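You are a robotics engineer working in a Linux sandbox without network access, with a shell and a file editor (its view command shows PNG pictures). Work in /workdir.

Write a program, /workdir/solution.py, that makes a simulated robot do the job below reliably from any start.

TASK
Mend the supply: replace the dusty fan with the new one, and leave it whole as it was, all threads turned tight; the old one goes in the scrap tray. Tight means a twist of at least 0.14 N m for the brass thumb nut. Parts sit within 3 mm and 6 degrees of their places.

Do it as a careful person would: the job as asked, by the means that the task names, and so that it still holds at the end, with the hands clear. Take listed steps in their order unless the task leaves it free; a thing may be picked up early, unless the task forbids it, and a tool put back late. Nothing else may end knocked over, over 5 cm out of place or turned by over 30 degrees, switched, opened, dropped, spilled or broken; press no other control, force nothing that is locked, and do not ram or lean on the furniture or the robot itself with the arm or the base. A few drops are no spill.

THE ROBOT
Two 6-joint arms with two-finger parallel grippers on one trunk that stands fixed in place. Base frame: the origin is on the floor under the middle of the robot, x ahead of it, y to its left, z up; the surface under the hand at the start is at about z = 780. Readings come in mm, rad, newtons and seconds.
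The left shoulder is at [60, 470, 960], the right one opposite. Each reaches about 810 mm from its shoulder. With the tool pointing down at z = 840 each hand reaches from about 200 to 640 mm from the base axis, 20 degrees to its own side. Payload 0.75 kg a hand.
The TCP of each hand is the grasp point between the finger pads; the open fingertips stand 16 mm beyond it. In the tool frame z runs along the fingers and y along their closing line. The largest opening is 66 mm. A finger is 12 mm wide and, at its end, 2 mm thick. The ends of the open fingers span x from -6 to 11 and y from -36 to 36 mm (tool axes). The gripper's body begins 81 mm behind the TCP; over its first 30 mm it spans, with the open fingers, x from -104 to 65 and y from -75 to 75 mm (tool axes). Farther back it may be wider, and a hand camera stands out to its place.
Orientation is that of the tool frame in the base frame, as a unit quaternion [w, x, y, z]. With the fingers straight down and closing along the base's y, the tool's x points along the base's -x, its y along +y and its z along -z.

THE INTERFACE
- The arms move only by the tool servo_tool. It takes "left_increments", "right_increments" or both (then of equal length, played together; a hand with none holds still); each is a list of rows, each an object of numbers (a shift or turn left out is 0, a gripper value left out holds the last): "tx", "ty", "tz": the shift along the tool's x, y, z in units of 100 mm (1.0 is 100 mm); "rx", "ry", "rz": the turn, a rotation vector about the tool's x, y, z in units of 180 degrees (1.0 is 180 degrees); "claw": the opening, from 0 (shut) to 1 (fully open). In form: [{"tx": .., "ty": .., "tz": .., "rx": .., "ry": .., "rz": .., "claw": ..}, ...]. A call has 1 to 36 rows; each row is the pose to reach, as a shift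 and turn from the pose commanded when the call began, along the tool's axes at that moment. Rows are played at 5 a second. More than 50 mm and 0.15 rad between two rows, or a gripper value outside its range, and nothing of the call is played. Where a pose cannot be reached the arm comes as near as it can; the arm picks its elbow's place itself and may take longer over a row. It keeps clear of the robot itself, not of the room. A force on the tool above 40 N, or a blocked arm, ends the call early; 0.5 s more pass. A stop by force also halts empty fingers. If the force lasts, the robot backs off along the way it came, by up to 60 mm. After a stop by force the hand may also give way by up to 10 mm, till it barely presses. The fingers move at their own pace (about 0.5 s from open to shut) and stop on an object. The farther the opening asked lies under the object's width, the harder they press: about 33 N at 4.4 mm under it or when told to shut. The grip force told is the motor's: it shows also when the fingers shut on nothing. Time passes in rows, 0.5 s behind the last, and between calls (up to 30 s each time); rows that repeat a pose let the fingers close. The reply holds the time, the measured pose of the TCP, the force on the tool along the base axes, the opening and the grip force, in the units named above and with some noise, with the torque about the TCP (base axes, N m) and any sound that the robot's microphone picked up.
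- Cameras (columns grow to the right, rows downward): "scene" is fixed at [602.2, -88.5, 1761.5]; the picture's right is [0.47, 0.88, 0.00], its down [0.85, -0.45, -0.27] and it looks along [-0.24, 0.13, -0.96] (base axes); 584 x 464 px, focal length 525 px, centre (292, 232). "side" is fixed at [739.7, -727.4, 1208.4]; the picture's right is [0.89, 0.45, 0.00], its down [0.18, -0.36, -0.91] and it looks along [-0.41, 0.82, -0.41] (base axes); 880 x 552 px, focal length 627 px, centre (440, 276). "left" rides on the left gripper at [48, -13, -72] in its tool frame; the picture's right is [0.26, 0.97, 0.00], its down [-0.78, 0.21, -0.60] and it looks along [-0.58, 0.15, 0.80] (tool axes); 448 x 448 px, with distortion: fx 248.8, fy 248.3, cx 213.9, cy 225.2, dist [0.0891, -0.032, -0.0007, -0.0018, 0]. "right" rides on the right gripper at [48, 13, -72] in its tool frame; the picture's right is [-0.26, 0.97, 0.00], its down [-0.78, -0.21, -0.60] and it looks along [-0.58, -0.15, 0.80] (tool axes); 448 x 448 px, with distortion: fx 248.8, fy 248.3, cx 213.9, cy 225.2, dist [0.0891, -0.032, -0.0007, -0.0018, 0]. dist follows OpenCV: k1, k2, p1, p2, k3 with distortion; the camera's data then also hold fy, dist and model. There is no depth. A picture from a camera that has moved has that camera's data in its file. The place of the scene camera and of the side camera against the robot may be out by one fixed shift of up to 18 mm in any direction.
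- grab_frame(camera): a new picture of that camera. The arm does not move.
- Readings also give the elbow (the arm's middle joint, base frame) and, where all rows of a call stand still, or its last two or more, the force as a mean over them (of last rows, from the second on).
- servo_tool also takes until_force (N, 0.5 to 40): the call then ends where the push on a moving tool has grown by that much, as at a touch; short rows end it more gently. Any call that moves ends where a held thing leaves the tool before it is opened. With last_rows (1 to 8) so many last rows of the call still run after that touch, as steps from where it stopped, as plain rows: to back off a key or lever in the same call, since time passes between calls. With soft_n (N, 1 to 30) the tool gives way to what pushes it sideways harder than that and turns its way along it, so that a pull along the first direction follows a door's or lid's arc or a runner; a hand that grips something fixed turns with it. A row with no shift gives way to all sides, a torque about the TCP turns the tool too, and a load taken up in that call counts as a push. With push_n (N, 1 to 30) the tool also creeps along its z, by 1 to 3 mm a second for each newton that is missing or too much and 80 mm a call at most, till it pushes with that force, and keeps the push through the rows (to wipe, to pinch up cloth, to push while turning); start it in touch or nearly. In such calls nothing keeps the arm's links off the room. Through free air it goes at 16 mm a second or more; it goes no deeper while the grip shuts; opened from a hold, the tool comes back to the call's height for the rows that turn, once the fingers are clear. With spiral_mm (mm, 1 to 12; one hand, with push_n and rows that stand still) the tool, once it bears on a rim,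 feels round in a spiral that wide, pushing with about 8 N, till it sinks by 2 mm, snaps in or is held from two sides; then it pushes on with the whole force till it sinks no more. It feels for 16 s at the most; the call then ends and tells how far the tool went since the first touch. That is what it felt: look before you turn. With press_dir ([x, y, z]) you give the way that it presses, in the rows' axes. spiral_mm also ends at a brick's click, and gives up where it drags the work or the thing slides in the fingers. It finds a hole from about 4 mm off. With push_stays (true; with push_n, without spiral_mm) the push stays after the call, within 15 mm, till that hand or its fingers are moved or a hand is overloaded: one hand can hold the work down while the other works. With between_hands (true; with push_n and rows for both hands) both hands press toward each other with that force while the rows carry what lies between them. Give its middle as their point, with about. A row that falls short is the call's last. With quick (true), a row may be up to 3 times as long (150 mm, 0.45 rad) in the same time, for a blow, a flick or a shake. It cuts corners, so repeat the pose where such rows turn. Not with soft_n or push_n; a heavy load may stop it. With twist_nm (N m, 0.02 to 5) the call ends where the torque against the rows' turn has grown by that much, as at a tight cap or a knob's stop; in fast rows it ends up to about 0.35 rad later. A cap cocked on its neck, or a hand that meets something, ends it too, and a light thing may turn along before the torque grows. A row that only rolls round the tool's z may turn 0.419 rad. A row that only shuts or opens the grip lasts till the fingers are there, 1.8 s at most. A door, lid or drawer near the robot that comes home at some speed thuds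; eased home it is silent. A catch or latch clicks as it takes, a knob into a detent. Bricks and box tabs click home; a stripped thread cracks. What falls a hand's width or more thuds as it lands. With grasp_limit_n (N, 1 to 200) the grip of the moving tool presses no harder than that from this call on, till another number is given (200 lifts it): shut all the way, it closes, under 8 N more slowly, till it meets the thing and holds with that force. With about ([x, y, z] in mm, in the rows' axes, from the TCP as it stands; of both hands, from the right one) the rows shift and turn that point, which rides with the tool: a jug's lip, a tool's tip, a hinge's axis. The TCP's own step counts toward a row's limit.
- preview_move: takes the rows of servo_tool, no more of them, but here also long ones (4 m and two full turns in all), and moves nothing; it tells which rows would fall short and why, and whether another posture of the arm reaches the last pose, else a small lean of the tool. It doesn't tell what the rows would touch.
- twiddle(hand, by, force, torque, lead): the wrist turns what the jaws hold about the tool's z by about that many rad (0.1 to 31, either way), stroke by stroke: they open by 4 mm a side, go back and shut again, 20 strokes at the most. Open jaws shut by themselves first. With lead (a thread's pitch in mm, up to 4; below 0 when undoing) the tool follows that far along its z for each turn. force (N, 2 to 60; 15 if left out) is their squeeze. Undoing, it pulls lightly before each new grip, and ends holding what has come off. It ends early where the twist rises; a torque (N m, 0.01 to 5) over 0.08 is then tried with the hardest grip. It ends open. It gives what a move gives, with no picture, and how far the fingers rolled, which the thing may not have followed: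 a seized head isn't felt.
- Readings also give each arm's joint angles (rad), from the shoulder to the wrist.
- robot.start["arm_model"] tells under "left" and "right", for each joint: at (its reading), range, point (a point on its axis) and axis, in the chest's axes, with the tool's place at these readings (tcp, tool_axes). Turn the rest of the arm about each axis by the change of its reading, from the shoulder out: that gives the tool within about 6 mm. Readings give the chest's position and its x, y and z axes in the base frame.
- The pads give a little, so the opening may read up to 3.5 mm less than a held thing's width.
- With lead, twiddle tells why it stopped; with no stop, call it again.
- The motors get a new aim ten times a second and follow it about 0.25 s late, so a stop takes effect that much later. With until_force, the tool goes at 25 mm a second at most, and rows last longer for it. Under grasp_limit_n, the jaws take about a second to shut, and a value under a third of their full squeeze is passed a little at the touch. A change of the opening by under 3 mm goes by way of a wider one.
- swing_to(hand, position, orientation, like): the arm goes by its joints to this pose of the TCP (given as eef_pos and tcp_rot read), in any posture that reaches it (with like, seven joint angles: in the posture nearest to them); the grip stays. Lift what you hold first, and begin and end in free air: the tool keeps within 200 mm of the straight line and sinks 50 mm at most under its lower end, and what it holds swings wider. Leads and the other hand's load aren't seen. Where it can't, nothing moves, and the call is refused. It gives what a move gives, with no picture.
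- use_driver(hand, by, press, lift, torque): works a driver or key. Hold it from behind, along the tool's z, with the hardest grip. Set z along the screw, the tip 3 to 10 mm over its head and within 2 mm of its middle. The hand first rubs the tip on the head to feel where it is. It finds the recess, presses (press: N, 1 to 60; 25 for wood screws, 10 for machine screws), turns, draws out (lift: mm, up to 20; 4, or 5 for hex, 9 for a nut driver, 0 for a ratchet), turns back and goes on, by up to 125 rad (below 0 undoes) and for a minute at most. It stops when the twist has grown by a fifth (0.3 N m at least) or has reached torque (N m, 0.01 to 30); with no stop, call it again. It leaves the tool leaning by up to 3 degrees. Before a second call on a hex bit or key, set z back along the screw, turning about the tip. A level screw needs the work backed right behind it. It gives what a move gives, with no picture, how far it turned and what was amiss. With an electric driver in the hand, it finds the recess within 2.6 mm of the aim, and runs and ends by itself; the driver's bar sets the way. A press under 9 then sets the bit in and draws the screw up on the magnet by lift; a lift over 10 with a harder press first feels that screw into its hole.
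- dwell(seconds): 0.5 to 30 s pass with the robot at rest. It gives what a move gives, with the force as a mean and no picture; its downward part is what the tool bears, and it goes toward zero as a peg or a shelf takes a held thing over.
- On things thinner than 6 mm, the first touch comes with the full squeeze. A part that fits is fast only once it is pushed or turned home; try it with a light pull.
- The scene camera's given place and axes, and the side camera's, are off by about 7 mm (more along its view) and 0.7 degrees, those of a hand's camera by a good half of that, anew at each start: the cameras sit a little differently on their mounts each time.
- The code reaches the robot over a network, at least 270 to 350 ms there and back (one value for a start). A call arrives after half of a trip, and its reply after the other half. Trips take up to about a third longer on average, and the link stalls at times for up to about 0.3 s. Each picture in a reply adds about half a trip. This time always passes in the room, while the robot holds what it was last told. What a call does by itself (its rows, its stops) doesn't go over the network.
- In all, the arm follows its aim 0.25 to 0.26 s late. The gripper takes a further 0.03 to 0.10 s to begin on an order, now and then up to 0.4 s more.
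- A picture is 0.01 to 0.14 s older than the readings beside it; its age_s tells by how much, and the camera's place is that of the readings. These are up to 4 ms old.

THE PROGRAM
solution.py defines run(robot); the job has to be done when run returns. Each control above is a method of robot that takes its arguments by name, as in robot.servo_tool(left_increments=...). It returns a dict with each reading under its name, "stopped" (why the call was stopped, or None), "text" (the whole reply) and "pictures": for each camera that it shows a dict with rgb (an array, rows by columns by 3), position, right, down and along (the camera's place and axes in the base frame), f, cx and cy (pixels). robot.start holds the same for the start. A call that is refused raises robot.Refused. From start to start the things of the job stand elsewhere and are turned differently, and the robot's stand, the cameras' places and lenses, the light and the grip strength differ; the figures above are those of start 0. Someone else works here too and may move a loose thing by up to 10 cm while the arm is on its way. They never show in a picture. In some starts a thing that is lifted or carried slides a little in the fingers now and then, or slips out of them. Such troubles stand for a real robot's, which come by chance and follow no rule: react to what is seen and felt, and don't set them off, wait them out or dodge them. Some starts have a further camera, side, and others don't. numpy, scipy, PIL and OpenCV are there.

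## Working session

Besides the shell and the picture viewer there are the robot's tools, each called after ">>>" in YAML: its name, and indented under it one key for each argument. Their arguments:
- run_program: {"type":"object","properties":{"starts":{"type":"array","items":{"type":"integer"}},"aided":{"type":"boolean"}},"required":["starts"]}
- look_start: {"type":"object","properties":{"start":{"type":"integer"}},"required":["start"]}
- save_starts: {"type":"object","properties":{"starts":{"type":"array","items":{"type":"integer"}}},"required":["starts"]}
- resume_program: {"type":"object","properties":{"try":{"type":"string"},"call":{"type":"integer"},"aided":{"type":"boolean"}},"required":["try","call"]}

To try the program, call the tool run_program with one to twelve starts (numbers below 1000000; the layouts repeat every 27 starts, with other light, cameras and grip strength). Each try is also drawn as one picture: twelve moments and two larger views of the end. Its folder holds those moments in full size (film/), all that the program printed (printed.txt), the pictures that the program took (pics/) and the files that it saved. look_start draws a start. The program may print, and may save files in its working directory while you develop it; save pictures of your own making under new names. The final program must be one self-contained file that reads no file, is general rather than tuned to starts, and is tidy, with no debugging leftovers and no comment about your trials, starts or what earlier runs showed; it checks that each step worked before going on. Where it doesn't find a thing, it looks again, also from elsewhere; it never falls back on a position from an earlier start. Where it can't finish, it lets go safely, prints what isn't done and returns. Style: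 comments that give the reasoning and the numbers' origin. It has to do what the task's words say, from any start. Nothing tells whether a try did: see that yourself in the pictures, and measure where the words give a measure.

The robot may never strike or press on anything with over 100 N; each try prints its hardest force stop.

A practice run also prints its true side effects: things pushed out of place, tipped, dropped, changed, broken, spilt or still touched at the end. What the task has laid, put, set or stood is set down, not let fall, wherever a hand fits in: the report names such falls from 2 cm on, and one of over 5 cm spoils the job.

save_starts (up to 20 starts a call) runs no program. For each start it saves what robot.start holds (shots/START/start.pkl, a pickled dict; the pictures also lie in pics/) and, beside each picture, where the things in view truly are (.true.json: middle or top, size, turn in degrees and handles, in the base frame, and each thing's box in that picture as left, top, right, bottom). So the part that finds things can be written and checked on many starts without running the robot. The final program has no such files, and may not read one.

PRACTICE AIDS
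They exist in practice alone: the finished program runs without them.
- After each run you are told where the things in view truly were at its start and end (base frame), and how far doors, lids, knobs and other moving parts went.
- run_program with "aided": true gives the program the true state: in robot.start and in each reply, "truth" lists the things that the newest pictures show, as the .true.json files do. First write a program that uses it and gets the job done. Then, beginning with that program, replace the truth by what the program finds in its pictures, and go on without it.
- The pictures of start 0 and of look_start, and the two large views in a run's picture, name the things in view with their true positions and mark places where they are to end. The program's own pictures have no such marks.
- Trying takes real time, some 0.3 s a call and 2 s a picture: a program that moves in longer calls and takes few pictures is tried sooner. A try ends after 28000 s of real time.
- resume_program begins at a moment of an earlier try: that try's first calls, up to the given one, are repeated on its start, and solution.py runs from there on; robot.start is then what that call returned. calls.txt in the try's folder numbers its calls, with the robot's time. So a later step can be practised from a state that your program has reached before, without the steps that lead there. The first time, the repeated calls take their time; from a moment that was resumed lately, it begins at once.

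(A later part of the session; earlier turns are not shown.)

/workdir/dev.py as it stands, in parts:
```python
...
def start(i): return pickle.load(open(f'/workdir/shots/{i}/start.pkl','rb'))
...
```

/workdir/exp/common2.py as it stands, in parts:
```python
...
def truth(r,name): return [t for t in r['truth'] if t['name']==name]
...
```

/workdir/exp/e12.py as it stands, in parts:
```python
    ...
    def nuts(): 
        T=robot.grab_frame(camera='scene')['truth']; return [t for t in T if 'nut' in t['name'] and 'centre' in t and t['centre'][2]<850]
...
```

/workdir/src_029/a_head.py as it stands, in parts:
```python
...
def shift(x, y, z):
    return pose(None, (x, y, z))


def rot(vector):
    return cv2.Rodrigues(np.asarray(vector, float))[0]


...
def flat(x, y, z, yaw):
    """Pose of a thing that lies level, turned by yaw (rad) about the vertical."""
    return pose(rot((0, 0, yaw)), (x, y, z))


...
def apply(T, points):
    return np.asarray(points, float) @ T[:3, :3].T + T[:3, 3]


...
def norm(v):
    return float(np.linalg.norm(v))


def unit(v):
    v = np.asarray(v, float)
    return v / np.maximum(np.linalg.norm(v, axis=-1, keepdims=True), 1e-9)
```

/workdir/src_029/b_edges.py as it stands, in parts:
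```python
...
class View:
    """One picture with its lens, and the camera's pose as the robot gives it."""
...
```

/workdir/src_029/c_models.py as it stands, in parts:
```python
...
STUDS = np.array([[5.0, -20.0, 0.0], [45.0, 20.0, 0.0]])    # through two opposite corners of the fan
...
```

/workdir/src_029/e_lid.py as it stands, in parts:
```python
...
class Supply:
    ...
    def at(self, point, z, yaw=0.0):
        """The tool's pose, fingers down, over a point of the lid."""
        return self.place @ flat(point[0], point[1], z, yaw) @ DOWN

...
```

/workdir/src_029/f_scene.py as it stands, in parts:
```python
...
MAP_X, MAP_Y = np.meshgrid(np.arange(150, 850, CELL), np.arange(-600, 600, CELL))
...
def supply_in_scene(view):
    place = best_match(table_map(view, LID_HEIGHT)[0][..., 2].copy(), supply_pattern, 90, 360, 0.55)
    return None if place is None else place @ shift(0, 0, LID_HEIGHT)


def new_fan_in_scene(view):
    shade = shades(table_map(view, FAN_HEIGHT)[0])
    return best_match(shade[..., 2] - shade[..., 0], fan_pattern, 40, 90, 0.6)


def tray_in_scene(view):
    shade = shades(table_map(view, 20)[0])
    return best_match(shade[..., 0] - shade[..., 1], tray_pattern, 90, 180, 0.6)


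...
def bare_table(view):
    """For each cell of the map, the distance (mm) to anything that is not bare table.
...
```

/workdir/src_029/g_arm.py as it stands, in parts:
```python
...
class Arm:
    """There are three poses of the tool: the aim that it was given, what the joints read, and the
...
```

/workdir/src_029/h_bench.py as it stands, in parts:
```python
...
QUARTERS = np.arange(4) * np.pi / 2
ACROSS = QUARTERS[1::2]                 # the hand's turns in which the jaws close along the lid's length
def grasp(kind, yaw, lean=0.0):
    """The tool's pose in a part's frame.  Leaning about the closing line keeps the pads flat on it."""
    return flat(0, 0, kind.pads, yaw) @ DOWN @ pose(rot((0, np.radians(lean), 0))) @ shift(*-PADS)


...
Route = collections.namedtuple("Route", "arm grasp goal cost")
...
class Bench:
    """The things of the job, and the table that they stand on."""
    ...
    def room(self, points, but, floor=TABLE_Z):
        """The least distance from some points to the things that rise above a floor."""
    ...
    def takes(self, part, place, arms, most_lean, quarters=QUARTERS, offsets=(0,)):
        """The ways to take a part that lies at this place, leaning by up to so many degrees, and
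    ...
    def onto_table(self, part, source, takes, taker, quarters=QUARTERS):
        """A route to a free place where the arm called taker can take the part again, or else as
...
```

```bash
cd /workdir && cat src/d_parts.py src/f_scene.py; cat dev.py; ls runs/030_start169; cat t27.py
```

```text
# ---------------------------------------------------------------------------------------------
# The loose things in a hand camera's picture
# ---------------------------------------------------------------------------------------------

class Kind:
    """A kind of loose thing.  Its origin is the middle of its underside.

    It looks the same in as many turns as symmetry says (0: in any).  edges gives its edges as seen
    from a point."""

    def __init__(self, name, half, height, edges, symmetry, pads=None, colour=None):
        self.name, self.half, self.height, self.symmetry = name, np.broadcast_to(half, 2), height, symmetry
        self.edges_from = edges
        self.pads = pads        # how far over its underside the middle of the finger pads goes
        self.colour = colour    # some spots, weights for the shades there, and the least that they come to
        self.round = symmetry == 0
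        self.opening = 32.0 if self.round else FULL_GAP     # 6 mm to spare on each side of a nut

    def solid(self, margin):
        if self.round:
            return drum((0, 0, 0), self.half[0] + margin, -margin, self.height + margin)
        x, y = self.half + margin
        return box(-x, x, -y, y, -margin, self.height + margin)

    def has_its_colour(self, view, T, hidden):
        if self.colour is None:
            return True
        spots, weights, least = self.colour
        pixels = view.project(apply(T, spots))
        values = (shades(view.sample(pixels)) @ weights)[view.shows(pixels, hidden)]
        return len(values) > 0 and np.median(values) > least

    def refined(self, view, T, hidden, sigma, prior):
        """The fit next to T.  The worst group of edges counts for half of the score, as a wrong
        thing often fits all groups but one."""
        fit = fit_edges(view, self.edges_from(inv(T)[:3, 3]), T, sigma, hidden, (6, 4, 3, 2, 1.5), prior)
        marks = list(fit.marks().values())
        fit.score = (np.mean(marks) + min(marks)) / 2 if marks and fit.count >= 20 else 0.0
        return fit

    def fits(self, view, guess, hidden, doubt, sigma, turn):
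        """Fits near the guess: first from the guess itself, then from a search within doubt (mm)
        and turn (degrees, in steps of 5) of it.  sigma is as for fit_edges."""
        yield self.refined(view, guess, hidden, sigma, guess)
        edges = self.edges_from(inv(guess)[:3, 3])
        turns = [0] if self.round else np.radians(np.linspace(-turn, turn, 1 + 2 * int(np.ceil(turn / 5))))
        poses = [guess @ flat(0, 0, rise * sigma[2], angle) for angle in turns for rise in (-1, 0, 1)]
        chart = Chart(view, guess @ shift(0, 0, self.height), doubt + 1.8 * self.half[0] + 10, hidden)
        found = [self.refined(view, T, hidden, sigma, T) for T in chart.search(edges, poses, doubt, 5)]
        yield from sorted(found, key=lambda fit: -fit.score)


def label_print(view, T):
    """The print on the hub of a fan at T in the camera's frame: 4 cells to the mm, without shadows.
    Only dark strokes under 3 mm wide are kept, within 8.3 mm of the middle, clear of the label's rim."""
    x, y = np.meshgrid(*[np.linspace(-10.5, 10.5, 85)] * 2)
    light = np.log(view.sample(view.project(apply(T, np.stack([x, y, 0 * x + FAN_HEIGHT - 0.5], -1)))).mean(2) + 0.02)
    ink = cv2.morphologyEx(light, cv2.MORPH_BLACKHAT, np.ones((11, 11))) * (np.hypot(x, y) < 8.3)
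    return ink - cv2.GaussianBlur(ink, (0, 0), 4)


def likeness(label, other):
    """The correlation of two prints at the best shift within 1 mm."""
    return float(cv2.matchTemplate(label, other[4:-4, 4:-4], cv2.TM_CCOEFF_NORMED).max())


# The fingertips stand 5 mm beyond the middle of the pads, so they stay clear of what a part lies on.
# In shades, green less blue is about 0.24 on brass and 0.14 at most on the wood.
NUT_TOP = drum(0, 6, NUT_HEIGHT, NUT_HEIGHT)
NUT = Kind("thumb nut", NUT_RADIUS, NUT_HEIGHT, nut_edges, 0, 8.5, (NUT_TOP, (0, 1, -1), 0.18))
HELD_NUT = Kind("thumb nut", NUT_RADIUS, NUT_HEIGHT, lambda eye: nut_edges(eye, True), 0)
GUARD = Kind("guard", HALF, GUARD_HEIGHT, guard_edges, 4, 7.0)
# The fans have one shape.  Blue less red is about 0.2 on the new one's frame and -0.2 on the dust.
FRAME = np.array([(x * a, y * b, FAN_HEIGHT) for x in (-1, 1) for y in (-1, 1) for a, b in ((22, 16), (16, 22))])
OLD_FAN = Kind("dusty fan", HALF, FAN_HEIGHT, lambda eye: fan_edges(eye, ANY), 4, 10.0, (FRAME, (1, 0, -1), 0.07))
NEW_FAN = Kind("new fan", HALF, FAN_HEIGHT, lambda eye: fan_edges(eye, BLUER), 4, 10.0, (FRAME, (-1, 0, 1), -0.07))
# Red less green is 0.3 or more in the tray, and 0.16 at most on the wood.
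FLOOR = lattice(np.linspace(-50, 50, 6), np.linspace(-40, 40, 5), [TRAY_FLOOR])
TRAY = Kind("scrap tray", TRAY_HALF, TRAY_HEIGHT, tray_edges, 2, colour=(FLOOR, (1, -1, 0), 0.23))

# ---------------------------------------------------------------------------------------------
# The overview from the scene camera: good to about 25 mm, enough to aim a hand camera
# ---------------------------------------------------------------------------------------------

CELL = 2.5      # mm; about a pixel of the scene camera.  The map spans what the arms can reach.
MAP_X, MAP_Y = np.meshgrid(np.arange(150, 850, CELL), np.arange(-600, 600, CELL))


def table_map(view, height):
    """The picture redrawn on the level plane at this height over the table, and which cells it shows."""
    pixels = view.project(apply(inv(view.given), np.stack([MAP_X, MAP_Y, 0 * MAP_X + TABLE_Z + height], -1)))
    return view.sample(pixels), view.inside(pixels)


def within(x, y, half_x, half_y):
    return (np.abs(x) < half_x) & (np.abs(y) < half_y)


def supply_pattern(x, y):
    """In blue light the grey lid is bright, its slots less so, the wood dim and the fan dark."""
    return np.select([within(x - SEAT[0], y, 26, 26), within(x + 45, y, 22, 28), within(x, y, *LID_HALF)],
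                     [0.25, 0.75, 1.0], 0.45)


def fan_pattern(x, y):
    """The new fan's frame is blue, its blades and hub only half as much so."""
    return within(x, y, HALF, HALF) * np.where(np.hypot(x, y) > 21, 1.0, 0.5)


def tray_pattern(x, y):
    return within(x, y, *TRAY_HALF) * 1.0


def best_match(image, pattern, half, period, least):
    """Where a pattern shows most strongly with a correlation of at least this much, or None.

    The pattern reaches half (mm) from its middle and repeats after period (degrees).  Faint things
    in the wood can correlate as well as the real one, so the contrast counts too."""
    count = int(half / CELL)
    x, y = np.meshgrid(*[np.arange(-count, count + 1) * CELL] * 2)
    best = (0, None)
    for yaw in np.radians(np.arange(0, period, 4)):
        c, s = np.cos(yaw), np.sin(yaw)
        template = cv2.GaussianBlur(pattern(c * x + s * y, c * y - s * x).astype(np.float32), (0, 0), 0.7)
        likeness = cv2.matchTemplate(image, template, cv2.TM_CCOEFF_NORMED)
        strength = cv2.matchTemplate(image, template, cv2.TM_CCOEFF) * (likeness > least) * likeness ** 4
        row, column = np.array(np.unravel_index(strength.argmax(), strength.shape)) + count
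        if strength.max() > best[0]:
            best = (strength.max(), flat(MAP_X[row, column], MAP_Y[row, column], TABLE_Z, yaw))
    return best[1]


def supply_in_scene(view):
    place = best_match(table_map(view, LID_HEIGHT)[0][..., 2].copy(), supply_pattern, 90, 360, 0.55)
    return None if place is None else place @ shift(0, 0, LID_HEIGHT)


def new_fan_in_scene(view):
    shade = shades(table_map(view, FAN_HEIGHT)[0])
    return best_match(shade[..., 2] - shade[..., 0], fan_pattern, 40, 90, 0.6)


def tray_in_scene(view):
    shade = shades(table_map(view, 20)[0])
    return best_match(shade[..., 0] - shade[..., 1], tray_pattern, 90, 180, 0.6)


def best_stretch(votes):
    """The run of cells whose votes add up to the most, less the 4 by which the grain is blurred."""
    total = np.concatenate([[0], np.cumsum(votes)])
    end = (total - np.minimum.accumulate(total)).argmax()
    return slice(total[:end + 1].argmin() + 4, end - 4)


def bare_table(view):
    """For each cell of the map, the distance (mm) to anything that is not bare table.

    The middle of the map is mostly table, and gives its colour and grain.  The floor has nearly the
    wood's colour, but under half of its grain.  The table stands square to the robot."""
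    rgb, seen = table_map(view, 0)
    light = np.log(rgb.sum(2) + 0.05)
    grain = np.abs(cv2.GaussianBlur(light, (0, 0), 0.7) - cv2.GaussianBlur(light, (0, 0), 2))
    grain = cv2.medianBlur(np.clip(grain * 2000, 0, 255).astype(np.uint8), 11)
    shade = cv2.GaussianBlur(shades(rgb), (0, 0), 1.5)
    middle = seen & within(MAP_X - 500, MAP_Y, 130, 280)
    brown = seen & (np.linalg.norm(shade - np.median(shade[middle], 0), axis=2) < 0.06)
    votes = seen * ((brown & (grain > 0.5 * np.median(grain[middle & brown]))) - 0.5)
    columns = best_stretch(votes.sum(0))
    rows = best_stretch(votes[:, columns].sum(1))
    bare = np.zeros(brown.shape, np.uint8)
    bare[rows, columns] = brown[rows, columns]
    return cv2.distanceTransform(np.pad(cv2.medianBlur(bare, 5), 1), cv2.DIST_L2, 5)[1:-1, 1:-1] * CELL
import glob,pickle,cv2,numpy as np,mont
from truth import truth
np.set_printoptions(precision=2,suppress=True,linewidth=200)
def load(upto='y'):
    src=''.join(open(f).read() for f in sorted(glob.glob('/workdir/src/*.py')) if f.split('/')[-1][0]<=upto)
    g={}; exec(compile(src,'src','exec'),g); return g
globals().update({k:v for k,v in load().items() if not k.startswith('__')})
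def start(i): return pickle.load(open(f'/workdir/shots/{i}/start.pkl','rb'))
def draw(view,fits,s=2,gamma=0.8,box=None):
    im=cv2.resize((255*view.rgb[:,:,::-1]**gamma).astype('u1'),None,fx=s,fy=s,interpolation=cv2.INTER_CUBIC)
    for f in fits:
        if f is None: continue
        for p,ok in zip(view.project(apply(f.T,f.edges.points)),f.agrees):
            cv2.circle(im,tuple((((p+.5)*s-.5)*16).round().astype(int)),14,(0,255,0) if ok else (0,0,255),-1,cv2.LINE_AA,4)
    if box: im=im[box[1]*s:box[3]*s,box[0]*s:box[2]*s]
    return im
def deg(v): return np.r_[v[:3],np.degrees(v[3:])]
def rectify(view,T,x0,x1,y0,y1,s=8,z=0,gamma=1):
    X,Y=np.meshgrid(np.arange(x0,x1,1/s),np.arange(y1,y0,-1/s))
    q=view.project(apply(T,np.stack([X,Y,0*X+z],-1))).astype('f4')
    im=cv2.remap((255*view.rgb[:,:,::-1]**gamma).astype('u1'),q,None,cv2.INTER_CUBIC)
    st=5 if s>=10 else 10
    for x in range(-200,201,st):
        cv2.line(im,(int((x-x0)*s),0),(int((x-x0)*s),10),(0,255,0)); cv2.putText(im,str(x),(int((x-x0)*s),22),0,.4,(0,255,0))
        cv2.line(im,(0,int((y1-x)*s)),(10,int((y1-x)*s)),(0,255,0)); cv2.putText(im,str(x),(12,int((y1-x)*s)),0,.4,(0,255,0))
    return im
def log(run): return pickle.load(open(f'/workdir/runs/{run}/log.pkl','rb'))
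def pic(L,n):
    l=[l for l in L if l['name']=='grab_frame' and l['n']>=n][0]
    return l,View(list(l['r']['pictures'].values())[0])
def show(run,ns,box=None,s=1,cols=3,gamma=0.8):
    L=log(run) if isinstance(run,str) else run; ims=[]
    for n in ns:
        l,v=pic(L,n); im=draw(v,[],s=s,gamma=gamma,box=box).copy(); cv2.putText(im,str(l['n']),(3,14),0,.5,(0,255,0)); ims.append(im)
    mont.mont(ims,'/workdir/v/m.png',cols,1)

import json,os,functools
from PIL import Image
@functools.lru_cache(64)
def frames(run):
    """call number -> (log entry, png path)"""
    L=log(run); G=[l for l in L if l['name']=='grab_frame']
    files=sorted(f for f in glob.glob(f'/workdir/runs/{run}/pics/*.png') if not os.path.basename(f).startswith('000_'))
    assert len(files)==len(G),(len(files),len(G))
    return {l['n']:(l,f) for l,f in zip(G,files)}
def pic(run,n):
    F=frames(run); n=min(k for k in F if k>=n); l,f=F[n]
    p=dict(list(l['r']['pictures'].values())[0]); p['rgb']=np.array(Image.open(f).convert('RGB'))
    return l,View(p)
def show(items,box=None,s=1,cols=3,gamma=0.8):
    ims=[]
    for run,n in items:
        l,v=pic(run,n); im=draw(v,[],s=s,gamma=gamma,box=box).copy(); cv2.putText(im,f"{run[-7:]} {l['n']}",(3,14),0,.5,(0,255,0)); ims.append(im)
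    mont.mont(ims,'/workdir/v/m.png',cols,1)
KINDS={k.name:k for k in (NUT,GUARD,OLD_FAN,NEW_FAN,TRAY)}
def refit(l,v):
    """the logged fits of a picture, as Fit objects for drawing"""
    out=[]
    for f in l.get('fits',[]):
        fingers=[apply(f['mount'],s) for s in finger_solids(f['gap'])]
        if f['kind']=='lid':
            S=Supply(); S.place=np.eye(4); S.parts=[KINDS[p] for p in f['parts']]; S.nuts=f['nuts']
            front=fingers+([apply(f['mount']@f['hold'],KINDS[f['held']].solid(1.5))] if f['held'] else [])
            e=S.edges_in(v,f['T'],front)[0]
        else:
            k=KINDS[f['kind'].replace('held ','')]; e=k.edges_from(inv(f['T'])[:3,3]).visible(v,f['T'],v.mask(fingers))
        t,nrm,found=match_edges(v,e,f['T'],1.5)
        out.append(Fit(f['T'],e,found&(np.abs(np.sum((v.project(apply(f['T'],e.points))-t)*nrm,1))<0.8)))
    return out
def showfits(items,box=None,s=2,cols=2,gamma=0.7):
    ims=[]
    for run,n in items:
        l,v=pic(run,n); im=draw(v,refit(l,v),s=s,gamma=gamma,box=box).copy(); cv2.putText(im,f"{run[-7:]} {l['n']}",(3,14),0,.5,(0,255,0)); ims.append(im)
    mont.mont(ims,'/workdir/v/m.png',cols,1)
def share(fit,*groups):
    c=np.isin(fit.edges.group,groups) if groups else np.ones(len(fit.agrees),bool)
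    return float(fit.agrees[c].mean()) if c.sum()>=4 else 0.0
Fit.share=share
def rawpic(run,n):
    f=glob.glob(f'/workdir/runs/{run}/pics/{n:03d}_*.png')[0]; d=json.load(open(f[:-4]+'.json')); d['rgb']=np.array(Image.open(f).convert('RGB')); return View(d)
calls.txt
film
film.png
pics
printed.txt
solution.py
# offline: route planning on all layouts
from dev import *
import time,sys
ACROSS=QUARTERS[1::2]
ims=[]
for i in map(int,sys.argv[1:]) if sys.argv[1:] else range(27):
    s=start(i); t=truth(i); t0=time.time()
    P=lambda n,z: flat(*t[n][0][0][:2],z,np.radians(t[n][0][1]))
    if 'scrap tray' not in t or 'new fan' not in t: t=truth(i+27) if i<13 else t
    latest=dict(s); arms=[Arm(None,x,latest) for x in('left','right')]
    v=View(s['pictures']['scene'])
    b=Bench(P('power supply',830),P('scrap tray',780) if 'scrap tray' in t else tray_in_scene(v),P('new fan',780) if 'new fan' in t else new_fan_in_scene(v),bare_table(v)); S=b.supply
    free=(MAP_X<480)&(np.abs(MAP_Y)<300)&(MAP_X>MAP_X[b.bare>0].min()); b.bare=np.maximum(b.bare,free*np.minimum(MAP_X-MAP_X[b.bare>0].min(),MAP_Y+300))
    sc=supply_in_scene(v); b.offset[:2]=(S.place[:3,3]-sc[:3,3])[:2]
    def slack(a): return min(a.chain.slack(S.at(p,58)) for p in STUDS)
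    w=max(arms,key=slack); out=[f'{i} {w.side} {slack(w):.0f}']
    if slack(w)<18:
        d=unit((w.chain.shoulder-S.place[:3,3])*[1,1,0])*min(26-slack(w),40); S.place=shift(*d)@S.place
    def say(tag,r): 
        out.append(f"{tag}:{'NONE' if r is None else r.arm.side[0]+str(round(np.degrees(np.arcsin(np.hypot(*r.grasp[:2,2])))))+'>'+str(r.goal[:2,3].round().astype(int).tolist())}")
    def held(part): return [Route(w,grasp(part.kind,np.pi/2),None,0)]
    for k,(part,src) in enumerate([(b.nuts[0],S.place@shift(*STUDS[0][:2],31)),(b.nuts[1],S.place@shift(*STUDS[1][:2],31)),(b.guard,S.place@shift(25,0,20))]):
        S.nuts.pop(k,None)
        r=b.onto_table(part,src,held(part),w,QUARTERS if part.kind.round else ACROSS)
        say(part.kind.name[-3:],r)
        if r: part.place=r.goal
    S.parts=[]; src=S.place@shift(25,0,0); taker=max(arms,key=lambda a:a.chain.slack(b.tray.place@DOWN)); o=b.old_fan
    r=b.into_tray(held(o))
    if r: say('TRAY',r)
    else:
        r=b.onto_table(o,src,held(o),taker); say('old',r)
        for k in range(4):
            if not r: break
            o.place=r.goal
            r=b.into_tray(b.takes(o,o.place,arms,40))
            if r: say('TRAY',r); break
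            r=b.onto_table(o,o.place,b.takes(o,o.place,arms,36),taker); say('old',r)
    o.place=None; S.parts=[]; n=b.new_fan
    for k in range(5):
        r=b.onto_supply(n,b.takes(n,n.place,[w],8,ACROSS),SEAT)
        if r: say('SEAT',r); break
        r=b.onto_table(n,n.place,b.takes(n,n.place,arms,36),w,ACROSS); say('new',r); out.append('' if r else str(n.place[:2,3])+str(np.degrees(yaw_of(n.place))))
        if not r: break
        n.place=r.goal
    n.place=None; S.parts=[NEW_FAN]
    out.append(str([b.onto_supply(b.guard,b.takes(b.guard,b.guard.place,[w],8,ACROSS),SEAT) is not None]+[b.onto_supply(n,b.takes(n,n.place,[w],0),STUDS[0]) is not None for n in b.nuts]))
    print(' '.join(out),round(time.time()-t0,1))
    if sys.argv[1:]:
        n.place=P('new fan',780); S.parts=[]
        print('supply',S.place[:2,3],np.degrees(yaw_of(S.place)),'fan',n.place[:2,3],np.degrees(yaw_of(n.place)),'tray',b.tray.place[:2,3])
        for a in arms:
            for yaw in QUARTERS:
                row=[]
                for lean in range(-48,49,4):
                    T=n.place@grasp(NEW_FAN,yaw,lean); sl=[a.chain.slack(shift(0,0,z)@T) for z in (0,45)]
                    if min(sl)>0: row.append(f"{lean}:s{min(sl):.0f},r{b.room(apply(T,hand_points(a.side,66)),[n]).min():.0f},z{apply(T,hand_points(a.side,None))[:,2].min()-780:.0f},q{roll_at(a,T):.1f}")
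                print(a.side,round(np.degrees(yaw)),*row[:7])
        im=np.clip(b.bare*4,0,255).astype('u1'); cv2.imwrite(f'v/bare{i}.png',np.hstack([cv2.cvtColor(im,8),(255*table_map(v,0)[0][...,::-1]).astype('u1')]).transpose(1,0,2)[::-1,::-1])
```

```bash
cd /workdir && cat src/g_arm.py
```

```text
# ---------------------------------------------------------------------------------------------
# One arm: moving it, and knowing where its tool truly is
# ---------------------------------------------------------------------------------------------

class Trouble(Exception):
    """A step did not work, and the job cannot go on as planned."""


class Unseen(Trouble):
    """A thing does not show where it was looked for."""

    def __init__(self, name):
        super().__init__(f"the {name} is not to be seen")


class Slipped(Trouble):
    """What a hand held has left its jaws."""

    def __init__(self, arm):
        super().__init__(f"the {arm.held.kind.name} slipped out of the {arm.side} hand")
        self.arm = arm


DOWN = pose(np.diag([-1.0, 1.0, -1.0]))     # the tool over a level frame, fingers down
TIP = 15.2                                  # from the TCP to the fingers' ends
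TICK = 2 * np.pi / 4096                     # the step in which the joints are read
MOST_ROLL = 3.03                            # the last joint's range, less its friction
LEAST_SLACK = 12.0                          # an arm that is stretched further has no say over its reach

# How far the aim must lead each joint before it turns, downwards and upwards in its angle: its
# friction and, at the shoulder and the elbow, the arm's weight.  These change with posture and
# load, so they are learnt on the way, by up to LEAD_ROOM.
LEAD = np.array([[-2.5, -35, -12, -3, -4, -3], [2.5, -5, -4, 3, 3, 3]]) / 1000
LEAD_ROOM = np.array([6, 40, 0, 16, 16, 10]) / 1000


class Arm:
    """There are three poses of the tool: the aim that it was given, what the joints read, and the
    true one, which is the reading corrected by what the hand camera has shown."""

    def __init__(self, robot, side, latest):
        self.robot, self.side = robot, side
        self.latest = latest                    # the newest readings; both arms share them
        chest = pose(np.array(latest["chest axes"]).T, latest["chest position"])
        self.chain = Chain(latest["arm_model"][side], chest)
        self.aim = self.read
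        self.lead, self.lead_before_stop = LEAD.copy(), None
        self.sag, self.tilt = 0.0, np.zeros(3)  # from the read pose to the true one, in the waist's axes
        self.mount = inv(nominal_mount(side))   # the tool in the camera's frame
        self.mount_share = 0.0                  # how much of the fingers' outline speaks for that
        self.held, self.hold = None, None       # the part in the jaws, and its pose in the tool's frame

    def reading(self, name):
        return np.array(self.latest[f"{self.side}_{name}"], float)

    @property
    def read(self):
        w, x, y, z = self.reading("tcp_rot")
        return pose(Rotation.from_quat([x, y, z, w]).as_matrix(), self.reading("eef_pos"))

    @property
    def joints(self):
        return self.reading("joint angles")[self.chain.used]

    @property
    def gap(self):
        return float(self.reading("finger_gap"))

    def waist(self, T):
        way = T[:3, 3] - self.chain.shoulder
        return rot((0, 0, np.arctan2(way[1], way[0])))

    def error(self, T):
        """From the read pose to the true one, near T.  It comes from the joints, so it turns with the waist."""
        return np.concatenate([(0, 0, self.sag), self.waist(T) @ self.tilt])

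    @property
    def tool(self):
        return moved(self.read, self.error(self.read))

    @property
    def camera(self):
        return self.tool @ inv(self.mount)

    def as_read(self, T):
        return moved(T, -self.error(T))

    def call(self, control, **arguments):
        try:
            reply = getattr(self.robot, control)(**arguments)
        except self.robot.Refused as refusal:
            raise Trouble(f"{control} was refused: {refusal}") from None
        self.latest.update(reply)
        return reply

    def play(self, aims, gap=None, **options):
        """Plays the poses as rows.  Gives why they did not all run, or None.

        A row may be 50 mm and 0.15 rad long, or 0.419 rad if it only rolls; a call has 36 at most."""
        poses = []
        for aim in aims:
            before = poses[-1] if poses else self.aim
            step = small(inv(before) @ aim)
            rolls = norm(step[:5]) < 1e-3
            count = int(max(norm(step[:3]) / 49, norm(step[3:]) / (0.415 if rolls else 0.148))) + 1
            poses += [before @ from_small(step * k / count) for k in range(1, count + 1)]
        for first in range(0, len(poses), 36):
            batch = poses[first:first + 36]
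            claw = {} if gap is None else {"claw": gap / FULL_GAP}
            steps = [small(inv(self.aim) @ aim) / np.repeat([100, np.pi], 3) for aim in batch]
            rows = [dict(zip(("tx", "ty", "tz", "rx", "ry", "rz"), step.tolist()), **claw) for step in steps]
            reply = self.call("servo_tool", **{f"{self.side}_increments": rows}, **options)
            stop = reply["stopped"] or ("out of reach" if "out of reach" in reply["text"] else None)
            self.aim = self.read if stop else batch[-1]
            if stop:    # the robot now takes the shoulder's sag into its own aim, till the next swing
                if self.lead_before_stop is None:
                    self.lead_before_stop = self.lead.copy()
                self.lead[:, 1] -= self.lead[:, 1].mean() + 0.003
            # The pads give by up to 3.5 mm; jaws that shut further have lost their part.
            if self.held and self.gap < 2 * self.held.kind.half[0] - 6:
                raise Slipped(self)
            if stop:
                return stop
        return None

    @property
    def roll_sign(self):
        return float(np.sign(self.chain.axes[5] @ self.chain.tool[:3, 2]))

    @property
    def aims(self):
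        """The angles that the joints are told to take."""
        aims = self.chain.inverse(self.aim, self.joints)
        return self.joints if aims is None else aims

    def pose_for(self, aims):
        """The aim for some joint angles, kept just inside their ranges so that no row falls short."""
        aims = np.clip(aims, self.chain.range[:, 0] + 0.004, self.chain.range[:, 1] - 0.004)
        aims[2] = max(aims[2], self.chain.straight + 0.05)
        return self.chain.forward(aims)[0]

    def with_shoulder(self, lead):
        """The present aim, but with the shoulder's leading its angle by so much (rad)."""
        aims = self.aims
        aims[1] = self.joints[1] + lead
        return self.pose_for(aims)

    @property
    def resting(self):
        """An aim under which the arm stays where it is."""
        return self.with_shoulder(self.lead[:, 1].mean())

    def bearing(self, extra=0.0):
        """An aim under which the tool just begins to sink; each extra mrad presses with some 1.5 N."""
        return self.with_shoulder(self.lead[1, 1] + extra)

    def relax(self):
        """Takes the aim back to where the joints are, so that the hand does not spring when it lets go."""
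        self.play([self.pose_for(self.joints + self.lead.mean(0))] * 3)

    def follow(self, path, gap=None, free=True):
        """Runs through joint angles, each aim leading its joint in the way that it has to turn.

        The shoulder goes on creeping while its aim leads, so its lead is taken back at the end.
        A move through free air shows how good the leads were."""
        start = q = self.joints
        leads, ways, rows = self.aims - q, np.zeros(6), []
        moving = np.ptp([q] + path, axis=0) > TICK / 2
        for angles in path:
            ways = np.where(moving & (np.abs(angles - q) > 1e-5), np.sign(angles - q), ways)
            leads = np.select([ways < 0, ways > 0], self.lead, leads)
            q = angles
            rows.append(self.pose_for(q + leads))
        leads[1] = self.lead[:, 1].mean()
        stop = self.play(rows + rows[-1:] * 2 + [self.pose_for(q + leads)], gap)
        if free and not stop:
            self.learn(ways, q - self.joints, stuck=np.abs(self.joints - start) < TICK / 2)
        return stop

    def learn(self, ways, short, stuck):
        """Changes the leads of the joints that turned these ways and ended short by so much.

        A joint sticks and slips, so only about half of a miss is believed; less of it goes to the
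        lead for the other way.  A joint that did not start at all needs 3 ticks more at least."""
        # The elbow's miss moves the tool as half of it at the shoulder and half at the wrist would.
        short[[1, 4]] += short[2] / 2
        short = np.where(stuck, ways * np.maximum(1.5 * np.abs(short), 3 * TICK), short)
        short = np.clip(short, -0.02, 0.02) * np.abs(ways)
        self.lead += short * np.where([ways < 0, ways > 0], 0.55, [0.2, 0.45, 0, 0.3, 0.2, 0.2])
        self.lead = np.clip(self.lead, LEAD - LEAD_ROOM, LEAD + LEAD_ROOM)

    def leaned(self, T):
        """The true pose T, leaning about its TCP no more than it takes to bring it within reach."""
        for _ in range(5):
            short = LEAST_SLACK - self.chain.slack(self.as_read(T))
            if short > 0:
                axis = np.cross(T[:3, 2], unit(self.chain.wrist(T) - self.chain.shoulder))
                T = pose(rot(axis / (axis @ axis) * short / self.chain.hand_length) @ T[:3, :3], T[:3, 3])
        return T

    def way(self, goal, step):
        """Joint angles that lead to a pose in steps of at most so many mm, easing in and out.

        The wrist goes in a straight line, which stays within reach if both ends do, and the hand
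        rolls whichever way keeps its last joint within range.  Gives how far that joint should
        turn ahead, and the angles.  With the easing, the longest step is 1.25 of the mean."""
        q = self.joints
        start, wrist = self.chain.forward(q)[0], self.chain.wrist
        swing = np.cross(start[:3, 2], goal[:3, 2])
        swing = unit(swing) * np.arctan2(norm(swing), start[:3, 2] @ goal[:3, 2])
        travel = max(norm(goal[:3, 3] - start[:3, 3]), norm(wrist(goal) - wrist(start)))
        roll = rotvec((rot(swing) @ start[:3, :3]).T @ goal[:3, :3])[2]
        count = int(np.ceil(1.25 * max(travel / step, norm(swing) / 0.1, min(abs(roll), 0.8) / 0.12, 0.1)))
        parts = np.arange(1, count + 1) / count
        parts -= 0.25 * np.sin(2 * np.pi * parts) / (2 * np.pi)
        path = []
        for t in parts:
            R = rot(swing * t) @ start[:3, :3]
            point = wrist(start) + t * (wrist(goal) - wrist(start)) + self.chain.hand_length * R[:, 2]
            q = self.chain.inverse(pose(R, point), q)
            if q is None:
                raise Trouble(f"the {self.side} hand cannot reach {goal[:3, 3].round()}")
            path.append(q)
        roll = np.clip(wrap(q[5] + self.roll_sign * roll), -MOST_ROLL, MOST_ROLL) - q[5]
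        # Rows that only roll may be three times as fast, so most of a long roll comes first.
        ahead = np.sign(roll) * max(abs(roll) - 0.1 * count, 0)
        ahead = ahead if abs(ahead) > 0.5 else 0.0
        ahead = np.clip(self.joints[5] + ahead, -MOST_ROLL, MOST_ROLL) - self.joints[5] if ahead else 0.0
        return ahead, [q + np.eye(6)[5] * (ahead + t * (roll - ahead)) for q, t in zip(path, parts)]

    def move(self, goal, gap=None, step=35, free=True):
        """To a true pose, as near as the soft joints get at one go (2 to 3 mm), by step mm in a row.
        free says that the way is through free air, so that a stop means trouble."""
        target = self.as_read(self.leaned(goal))
        ahead, path = self.way(target, step)
        stop = None
        if ahead:
            stop = self.play(self.roll_rows(self.resting, ahead * self.roll_sign), gap)
            path = self.way(target, step)[1]
        stop = stop or self.follow(path, gap, free)
        if stop and free:
            raise Trouble(f"the {self.side} hand was stopped: {stop}")

    def raise_by(self, height, step, free=True):
        self.move(shift(0, 0, height) @ self.tool, step=step, free=free)

    def tap(self, down):
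        """Lowers (or lifts) the tool by a few mm with the shoulder alone; gives how far it went."""
        change, before = np.zeros(6), self.read[2, 3]
        change[1] = -down / self.chain.forward(self.joints)[1][2, 1]
        self.follow([self.joints + change], free=False)
        return before - self.read[2, 3]

    def correct(self, d, height):
        """Moves the tool by a small difference, with as few joints as will do; a miss in z that is
        under height is left as it is.

        Every joint that turns stops up to 1 mm off at the tool.  The waist and the wrist's pitch
        are the finest, and the shoulder alone moves the tool almost straight up or down; the price
        is a third of a degree of tilt for each mm along the arm."""
        jacobian = self.chain.forward(self.joints)[1]
        joints = [0, 4, 5] + ([1] if abs(d[2]) > height else [])
        rows = [0, 1, 5] + ([2] if abs(d[2]) > height else [])
        change = np.zeros(6)
        change[joints] = np.linalg.solve(jacobian[np.ix_(rows, joints)], d[rows])
        self.follow([self.joints + change])

    @staticmethod
    def roll_rows(start, angle):
        count = int(np.ceil(abs(angle) / 0.41))
        return [start @ flat(0, 0, 0, angle * k / count) for k in range(1, count + 1)]

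    @property
    def roll(self):
        """The last joint's angle; it grows as a nut is screwed in."""
        return self.joints[5] * self.roll_sign

    def roll_to(self, roll, start, gap):
        """Sets the jaws at the aim start, and then turns the last joint alone."""
        rows = self.roll_rows(start, roll - self.roll)
        stop = self.play([start] * 2 + rows + rows[-1:], gap)
        if stop:
            raise Trouble(f"the {self.side} hand was stopped: {stop}")

    def twist(self, angle, step, torque):
        """Rolls by an angle in steps, with the hardest grip, or till the twist has grown by the
        torque (N m); gives whether it has."""
        self.set_gap(0)
        start = self.bearing()
        self.play([start] * 2)
        rows = [start @ flat(0, 0, 0, turn) for turn in np.linspace(0, angle, int(angle / step) + 2)]
        return self.play(rows[1:], twist_nm=torque) is not None

    def touch_down(self, depth):
        """Taps downwards by so many mm, or till two taps in a row find the way blocked; gives how
        many mm were left.  A tap under 4 mm may not get the shoulder going; one of 7 mm presses
        with 20 N at the most."""
        lowest, blocked = self.read[2, 3] - depth, 0
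        while self.read[2, 3] > lowest + 1 and blocked < 2:
            blocked = blocked + 1 if self.tap(np.clip(self.read[2, 3] - lowest, 5, 7)) < 1.2 else 0
        return self.read[2, 3] - lowest

    def set_gap(self, gap):
        """Three rows and the half second behind them give the jaws time for their whole way."""
        self.play([self.resting] * 3, gap)

    def grip(self, part, place):
        """Shuts the jaws on a part that lies at this place.  They centre it and square it up, and
        their opening then reads about 1 mm under its width."""
        hold = inv(self.tool) @ (self.in_line(place) if part.kind.round else place)
        self.set_gap(0)
        if abs(self.gap - 2 * part.kind.half[0] + 1) > 4:
            self.set_gap(part.kind.opening)
            raise Trouble(f"the {self.side} hand missed the {part.kind.name}")
        across = hold[:3, np.abs(hold[1, :2]).argmax()]
        middle = apply(hold, (0, 0, part.kind.pads)) * [1, 0, 1]
        R = rot(np.cross(across, [0, np.sign(across[1]), 0])) @ hold[:3, :3]
        self.held, self.hold = part, pose(R, middle) @ shift(0, 0, -part.kind.pads)

    def let_go(self, gap):
        self.held = None
        self.set_gap(gap)

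    def in_line(self, T):
        """The level pose at T's position that is turned as the hand is."""
        return flat(*T[:3, 3], np.arctan2(-self.tool[0, 1], self.tool[1, 1]))

    def swing(self, q):
        """To some joint angles by the robot's own joint move, after which the aim is known exactly."""
        lead = self.lead if self.lead_before_stop is None else self.lead_before_stop
        self.lead_before_stop = None
        aim, like = self.pose_for(q + lead.mean(0)), np.zeros(7)
        like[self.chain.used] = q
        x, y, z, w = Rotation.from_matrix(aim[:3, :3]).as_quat()
        self.call("swing_to", hand=self.side, position=aim[:3, 3].tolist(), orientation=[w, x, y, z],
                  like=like.tolist())
        self.aim, self.lead = aim, lead

    def picture(self):
        """A new picture.  While the fingers have not been seen well, it also serves to calibrate."""
        view = View(self.robot.grab_frame(camera=self.side)["pictures"][self.side])
        if self.mount_share < 0.97 and self.gap > FULL_GAP - 3:
            self.calibrate(view)
        return view

    def calibrate(self, view):
        """Finds the tool in the camera's frame from the outline of the open fingers.  The camera
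        sits up to 12 mm off its described place along its view, and 10 mm across."""
        edges, nominal = finger_edges(self.gap), inv(nominal_mount(self.side))
        depths = [shift(0, 0, depth) @ nominal for depth in range(-12, 13, 3)]
        found = Chart(view, shift(*nominal[:3, 3]), 100).search(edges, depths, 10, 5)
        for rough in [self.mount] + found:
            fit = fit_edges(view, edges, rough, (5, 5, 5, 0.3, 0.3, 0.3), reaches=(10, 6, 3, 2, 1.5), prior=nominal)
            share = fit.count / len(edges.points)
            if share > max(self.mount_share, 0.8):
                self.mount, self.mount_share = fit.T, share

    def fingers(self):
        return [apply(self.mount, solid) for solid in finger_solids(self.gap) + finger_roots(self.gap)]

    def in_front(self):
        """What hides the things beyond the hand from its camera."""
        held = [apply(self.mount @ self.hold, self.held.kind.solid(1.5))] if self.held else []
        return self.fingers() + held

    def level_by(self, T):
        """Learns how far the hand leans from its readings, from a level thing at T in the camera's frame."""
        levelling = self.waist(self.read).T @ np.cross((self.camera @ T)[:3, 2], [0, 0, 1])
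        self.tilt = rotvec(rot(levelling) @ rot(self.tilt))

    def gauge_by(self, T, height):
        """Learns how far the hand hangs under its readings, from a thing at T of known height."""
        self.sag = np.clip(self.sag + height - (self.camera @ T)[2, 3], -12, 12)

    def sees(self, T, height):
        """The place of a level thing that is seen at T: where the line of sight meets its known height."""
        eye, seen = self.camera[:3, 3], self.camera @ T
        sight = seen[:3, 3] - eye
        return flat(*(eye + sight * (height - eye[2]) / sight[2]), yaw_of(seen))
```

```bash
cd /workdir && sed -n 1,152p src/c_models.py; cat truth.py
```

```text
# ---------------------------------------------------------------------------------------------
# The things' shapes
# ---------------------------------------------------------------------------------------------

FULL_GAP = 66.0                 # the gripper's largest opening
TABLE_Z = 780.0                 # the table's top, from the robot's description

# The things' sizes, measured in close pictures.  The lid's frame has its origin in the middle of
# the lid's top, and x along the lid towards the fan.
LID_HEIGHT = 50.0
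LID_HALF = (75.0, 43.0)
SEAT = np.array([25.0, 0.0, 0.0])                           # where the fan's middle belongs
STUDS = np.array([[5.0, -20.0, 0.0], [45.0, 20.0, 0.0]])    # through two opposite corners of the fan
STUD_HEIGHT = 35.0
HALF = 25.0                                                 # of the side of a fan and of the guard
FAN_HEIGHT, GUARD_HEIGHT, NUT_HEIGHT = 20.0, 7.0, 14.0
NUT_RADIUS = 10.0
NUT_SEATED, NUT_FREE = 27.0, 31.0       # a nut's underside over the lid: on the guard, and at the thread's start
TRAY_HALF, TRAY_HEIGHT, TRAY_FLOOR = (65.0, 55.0), 28.0, 4.0


def lattice(xs, ys, zs):
    return np.stack(np.meshgrid(xs, ys, zs), -1).reshape(-1, 3).astype(float)


def box(x0, x1, y0, y1, z0, z1):
    return np.array([(x, y, z) for x in (x0, x1) for y in (y0, y1) for z in (z0, z1)], float)


def drum(centre, radius, z0, z1):
    angle = np.arange(12) * np.pi / 6
    return np.array([(radius * np.cos(a), radius * np.sin(a), z) for a in angle for z in (z0, z1)]) + centre


LID_TINT = unit([-0.2, 0.1, 1])     # the grey lid less the wood


def lid_edges():
    """Eight slots of 2.4 x 56 mm, four screws and the rim.  The rim is rounded, and the light
    decides where its edge appears, to about 0.5 mm."""
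    edges = Edges()
    for side, end in ((-1, "slot end"), (1, "fan end")):
        for x in np.arange(-66, -23, 6):
            edges.line("slot", (x + side * 1.2, -26, 0), (x + side * 1.2, 26, 0), (side, 0, 0), LIGHTER, 6.5)
            edges.line("marks", (x - 0.6, side * 28, 0), (x + 0.6, side * 28, 0), (0, side, 0), LIGHTER, 0.6, 0.1)
        for y in (-37, 37):
            edges.circle("marks", (side * 69, y, 0), 2.05, LIGHTER, 8, 0.5)
        edges.line("side", (-72, side * 42.15, -1.1), (72, side * 42.15, -1.1), (0, side, 0), -LID_TINT, 2.5, 0.6)
        edges.line(end, (side * 74.15, -40, -1.1), (side * 74.15, 40, -1.1), (side, 0, 0), -LID_TINT, 2.5, 0.45)
    return edges


LID = lid_edges()


def outline(eye, half, height, contrast, step, corner):
    """A box's outline against what lies behind it: its foot where a wall faces the eye, else its rim."""
    rim, foot = (Edges().rectangle("outline", np.array([0, 0, z]), *half, contrast, step, corner) for z in (height, 0))
    facing = np.sum((eye - rim.points) * rim.across, 1) > 0
    return rim.where(~facing).joined(foot.where(facing), np.eye(4), "outline")


def frame_edges(edges, z, bore):
    """Adds what fans and guard share: a round opening and four corner holes in a top at this height."""
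    for x in (-20, 20):
        for y in (-20, 20):
            edges.circle("holes", (x, y, z), 2.5, LIGHTER, 10)
    return edges.circle("holes", (0, 0, z), bore, LIGHTER, 56)


def fan_edges(eye, tint):
    """The frame, which differs from the wood by this tint, and the round label on the hub."""
    edges = outline(eye, (24.85, 24.85), FAN_HEIGHT, -tint, 2.5, 1.5)
    edges.contrast[edges.points[:, 2] == 0] = ANY       # the walls fade to grey at their foot
    return frame_edges(edges, FAN_HEIGHT, 22.95).circle("label", (0, 0, FAN_HEIGHT - 0.5), 10.5, -LIGHTER, 28)


def guard_edges(eye):
    """The frame and the grille: two rings and a cross of bars.

    Beyond an edge of the grille the eye sees either its wall, which is darker, or whatever lies
    under the guard.  Where it sees only a sliver of wall, the two edges run into each other."""
    edges = frame_edges(Edges(), GUARD_HEIGHT, 22.3)
    for radius in (11.5, 17.5):
        for side in (-1, 1):
            edges.circle("grille", (0, 0, GUARD_HEIGHT - 0.3), radius + 0.7 * side, -side * LIGHTER, 32)
    edges = edges.where(np.abs(edges.points[:, :2]).min(1) > 2.0)
    for along, across in (np.eye(3)[[0, 1]], np.eye(3)[[1, 0]]):
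        for far in (-20.3, -14.5, -8.5, 8.5, 14.5, 20.3):
            for side in (-1, 1):
                middle = far * along + 0.85 * side * across + (0, 0, GUARD_HEIGHT - 0.3)
                edges.add("grille", middle[None], along, side * across, -LIGHTER, 0.3)
    wall = -np.sum(unit(eye - edges.points) * edges.across, 1) * np.sign(edges.contrast[:, 0])
    edges.contrast[wall < 0.03] = ANY
    edges = edges.where((wall < 0.03) | (wall > 0.15))
    return edges.joined(outline(eye, (24.85, 24.85), GUARD_HEIGHT, ANY, 2.5, 1.5), np.eye(4), "outline")


def nut_edges(eye, held=False):
    """The outline of a thumb nut's head, and its hole, as seen from the point eye.

    The knurled head has a mean radius of 9.7 mm and stands on a collar of 4 mm.  From nearly
    straight above, the wall is a mere sliver, and the top's rim is the outline all round."""
    edges = Edges().circle("outline", (0, 0, NUT_HEIGHT - 0.4), 9.7, ANY, 64, 0.45)
    if norm(eye[:2]) > 0.25 * eye[2]:
        near, low = unit([eye[0], eye[1], 0]), Edges().circle("outline", (0, 0, 4.0), 9.7, ANY, 64, 0.45)
        edges = edges.where(edges.across @ near < 0.2).joined(low.where(low.across @ near > 0.3), np.eye(4), "outline")
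    if held:        # light then comes through the hole, and it hardly shows
        return edges.circle("outline", (0, 0, NUT_HEIGHT), 2.1, ANY, 16, 0.5)
    return edges.circle("holes", (0, 0, NUT_HEIGHT), 2.1, LIGHTER, 24, 0.4)


def tray_edges(eye):
    return outline(eye, TRAY_HALF, TRAY_HEIGHT, -REDDER, 5, 10)


OPENING = Edges().circle("top", (0, 0, 0), 22.35, LIGHTER, 56)     # the dark disc in the bare seat


def finger_edges(gap):
    """The three edges that outline each fingertip, in the tool's frame, as the hand cameras show them."""
    edges = Edges()
    for side in (-1, 1):
        def point(x, y, z):
            return np.array([x, side * (gap / 2 + y), z])
        edges.line("tip", point(7.3, 0.0, 15.4), point(-0.5, -0.15, 15.0), (0, 0, 1), LIGHTER, 0.8)
        edges.line("back", point(-2.17, 0.0, 12.95), point(-13.87, 3.2, -21.05), (-1, 0, 0), LIGHTER, 1.8)
        edges.line("front", point(8.74, 2.33, 13.2), point(14.79, 13.78, -14.8), (1, 0, 0), LIGHTER, 1.5)
    return edges


def finger_solids(gap):
    """Each finger as a convex solid, 1 mm too large, up to its root."""
    solids = []
    for side in (-1, 1):
        tip = box(-2.5, 9.3, -1, 2.6, 16, 16)
        root = box(-23, 22.5, 4.5, 28, -45, -45)
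        solids.append((np.vstack([tip, root]) + [0, gap / 2, 0]) * [1, side, 1])
    return solids


def finger_roots(gap):
    """The blocks that carry the fingers.  They are next to the camera, and fill the picture's corners."""
    return [(box(-26, 24.5, 8, 40, -42, -66) + [0, gap / 2, 0]) * [1, side, 1] for side in (-1, 1)]


def nominal_mount(side):
    """The hand camera in the tool's frame, as described: 50 mm off the axis, 15 degrees round it, 72 mm back."""
    turn = rot((0, 0, np.radians(15 if side == "right" else -15)))
    return pose(turn @ [[0, -0.8, -0.6], [1, 0, 0], [0, -0.6, 0.8]], turn @ [50, 0, -72])

import json, numpy as np
def truth(i):
    T={}
    for c in ['scene','side','left','right']:
        try: t=json.load(open(f'/workdir/shots/{i}/pics/000_{c}.true.json'))['things']
        except: continue
        for x in t:
            key=(tuple(x.get('centre',x.get('top'))),x['yaw'])
            if key not in T.setdefault(x['name'],[]): T[x['name']].append(key)
    return T
```

```bash
cd /workdir && cat > mc.py <<'E'
# offline: bench states of all layouts, as at 'mount the new fan'
import dev
from dev import *
def bench_of(i):
    s=start(i); t=truth(i)
    if ('scrap tray' not in t or 'new fan' not in t) and i<13: t={**truth(i+27),**t}
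    P=lambda n,z: flat(*t[n][0][0][:2],z,np.radians(t[n][0][1]))
    latest=dict(s); arms=[Arm(None,x,latest) for x in('left','right')]
    v=View(s['pictures']['scene']); b=Bench(); S=b.supply
    S.place=P('power supply',830); S.home=S.place
    b.tray.place=P('scrap tray',780) if 'scrap tray' in t else tray_in_scene(v)
    b.new_fan.place=P('new fan',780) if 'new fan' in t else new_fan_in_scene(v)
    b.bare=bare_table(v)
    x0=MAP_X[b.bare>0].min()
    free=(MAP_X<480)&(np.abs(MAP_Y)<300)&(MAP_X>x0); b.bare=np.maximum(b.bare,free*np.minimum(MAP_X-x0,MAP_Y+300))
    sc=supply_in_scene(v)
    if sc is not None and norm((S.place-sc)[:2,3])<45: b.offset[:2]=(S.place[:3,3]-sc[:3,3])[:2]
    def slack(a): return min(a.chain.slack(S.at(p,58)) for p in STUDS)
    w=max(arms,key=slack)
    if slack(w)<18:
        d=unit((w.chain.shoulder-S.place[:3,3])*[1,1,0])*min(26-slack(w),40); S.place=shift(*d)@S.place
    def held(part): return [Route(w,grasp(part.kind,np.pi/2),None,0)]
    for k,(part,src) in enumerate([(b.nuts[0],S.place@shift(*STUDS[0][:2],31)),(b.nuts[1],S.place@shift(*STUDS[1][:2],31)),(b.guard,S.place@shift(25,0,20))]):
        S.nuts.pop(k,None)
        r=b.onto_table(part,src,held(part),w,QUARTERS if part.kind.round else ACROSS)
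        if r: part.place=r.goal
    S.parts=[]; b.old_fan.place=b.tray.place@shift(0,0,4)
    return b,arms,w
def moves(b,part,rng,n,gap=8):
    """places 50..100 mm off, on the table and gap mm clear of the other things"""
    out=[]; home=part.place; h=part.kind.half[0]
    rim=np.array([(x,y,5) for x in np.linspace(-h,h,5) for y in np.linspace(-h,h,5)])
    x0=MAP_X[b.bare>0].min(); y0=MAP_Y[b.bare>0].min(); x1=MAP_X[b.bare>0].max()
    for _ in range(20*n):
        a=rng.uniform(0,2*np.pi); T=shift(*rng.uniform(50,100)*rot((0,0,a))[:,0])@home
        p=apply(T,rim)
        if b.room(p,[part,b.old_fan]).min()>gap and p[:,0].min()>x0 and p[:,1].min()>y0: out.append(T)
        if len(out)==n: break
    return out
E
cat > t93.py <<'E'
from mc import *
import sys,time
rng=np.random.default_rng(0); tot=collections.Counter(); bad=[]
for i in range(int(sys.argv[1]),27,2):
    b,arms,w=bench_of(i); row=[]
    for name,part in (('fan',b.new_fan),('guard',b.guard),('nut',b.nuts[0]),('nut',b.nuts[1])):
        home=part.place; k=0; M=moves(b,part,rng,20 if name=='fan' else 8)
        for T in M:
            part.place=T
            if next(b.takes(part,T,arms,40),None) is None: k+=1; bad.append((i,name,T))
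        part.place=home; tot[name]+=len(M); tot[name+' bad']+=k; row.append(f'{name} {k}/{len(M)}')
    print(i,b.new_fan.place[:2,3].round(),*row,flush=True)
print(tot); pickle.dump(bad,open(f'/tmp/bad{sys.argv[1]}.pkl','wb'))
E
(time python t93.py 0 > /tmp/o0) 2>&1 | grep real & python t93.py 1 > /tmp/o1; wait; cat /tmp/o0 /tmp/o1
```

```text
real	0m22.569s
0 [567. 233.] fan 0/20 guard 0/8 nut 0/8 nut 0/8
2 [601.  99.] fan 8/20 guard 0/8 nut 0/8 nut 0/8
4 [614. 200.] fan 0/20 guard 0/8 nut 0/8 nut 0/8
6 [511. 208.] fan 0/20 guard 0/8 nut 0/8 nut 0/8
8 [541. 159.] fan 0/20 guard 0/8 nut 0/8 nut 0/8
10 [474. 136.] fan 0/20 guard 0/8 nut 0/8 nut 0/8
12 [353. -91.] fan 0/20 guard 0/8 nut 0/8 nut 0/8
14 [440. 197.] fan 0/20 guard 0/8 nut 0/8 nut 0/8
16 [557. -38.] fan 9/20 guard 0/8 nut 0/8 nut 0/8
18 [516. -30.] fan 1/20 guard 0/8 nut 0/8 nut 0/8
20 [505. -61.] fan 1/20 guard 0/8 nut 0/8 nut 0/8
22 [566. 144.] fan 0/20 guard 0/8 nut 0/8 nut 0/8
24 [563.   1.] fan 1/20 guard 0/8 nut 0/8 nut 0/8
26 [463. 232.] fan 0/20 guard 0/8 nut 0/8 nut 0/8
Counter({'fan': 280, 'nut': 224, 'guard': 112, 'fan bad': 20, 'guard bad': 0, 'nut bad': 0})
1 [420. 131.] fan 0/20 guard 0/8 nut 2/8 nut 0/8
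3 [662. 143.] fan 10/20 guard 0/8 nut 0/8 nut 0/8
5 [452. 153.] fan 0/20 guard 0/8 nut 0/8 nut 0/8
7 [541.  27.] fan 9/20 guard 0/8 nut 0/8 nut 0/8
9 [536. -27.] fan 0/20 guard 0/8 nut 0/8 nut 0/8
11 [527.  62.] fan 0/20 guard 0/8 nut 0/8 nut 0/8
13 [520. 168.] fan 0/20 guard 0/8 nut 0/8 nut 0/8
15 [327. 103.] fan 0/20 guard 0/8 nut 0/8 nut 0/8
17 [498.  56.] fan 0/20 guard 0/8 nut 0/8 nut 1/8
19 [477. 167.] fan 0/20 guard 0/8 nut 0/8 nut 0/8
21 [502. 297.] fan 0/20 guard 0/8 nut 0/8 nut 0/8
23 [374. 299.] fan 0/20 guard 0/8 nut 0/8 nut 0/8
25 [622. 175.] fan 6/20 guard 0/8 nut 0/8 nut 0/8
Counter({'fan': 260, 'nut': 208, 'guard': 104, 'fan bad': 25, 'nut bad': 3, 'guard bad': 0})
```

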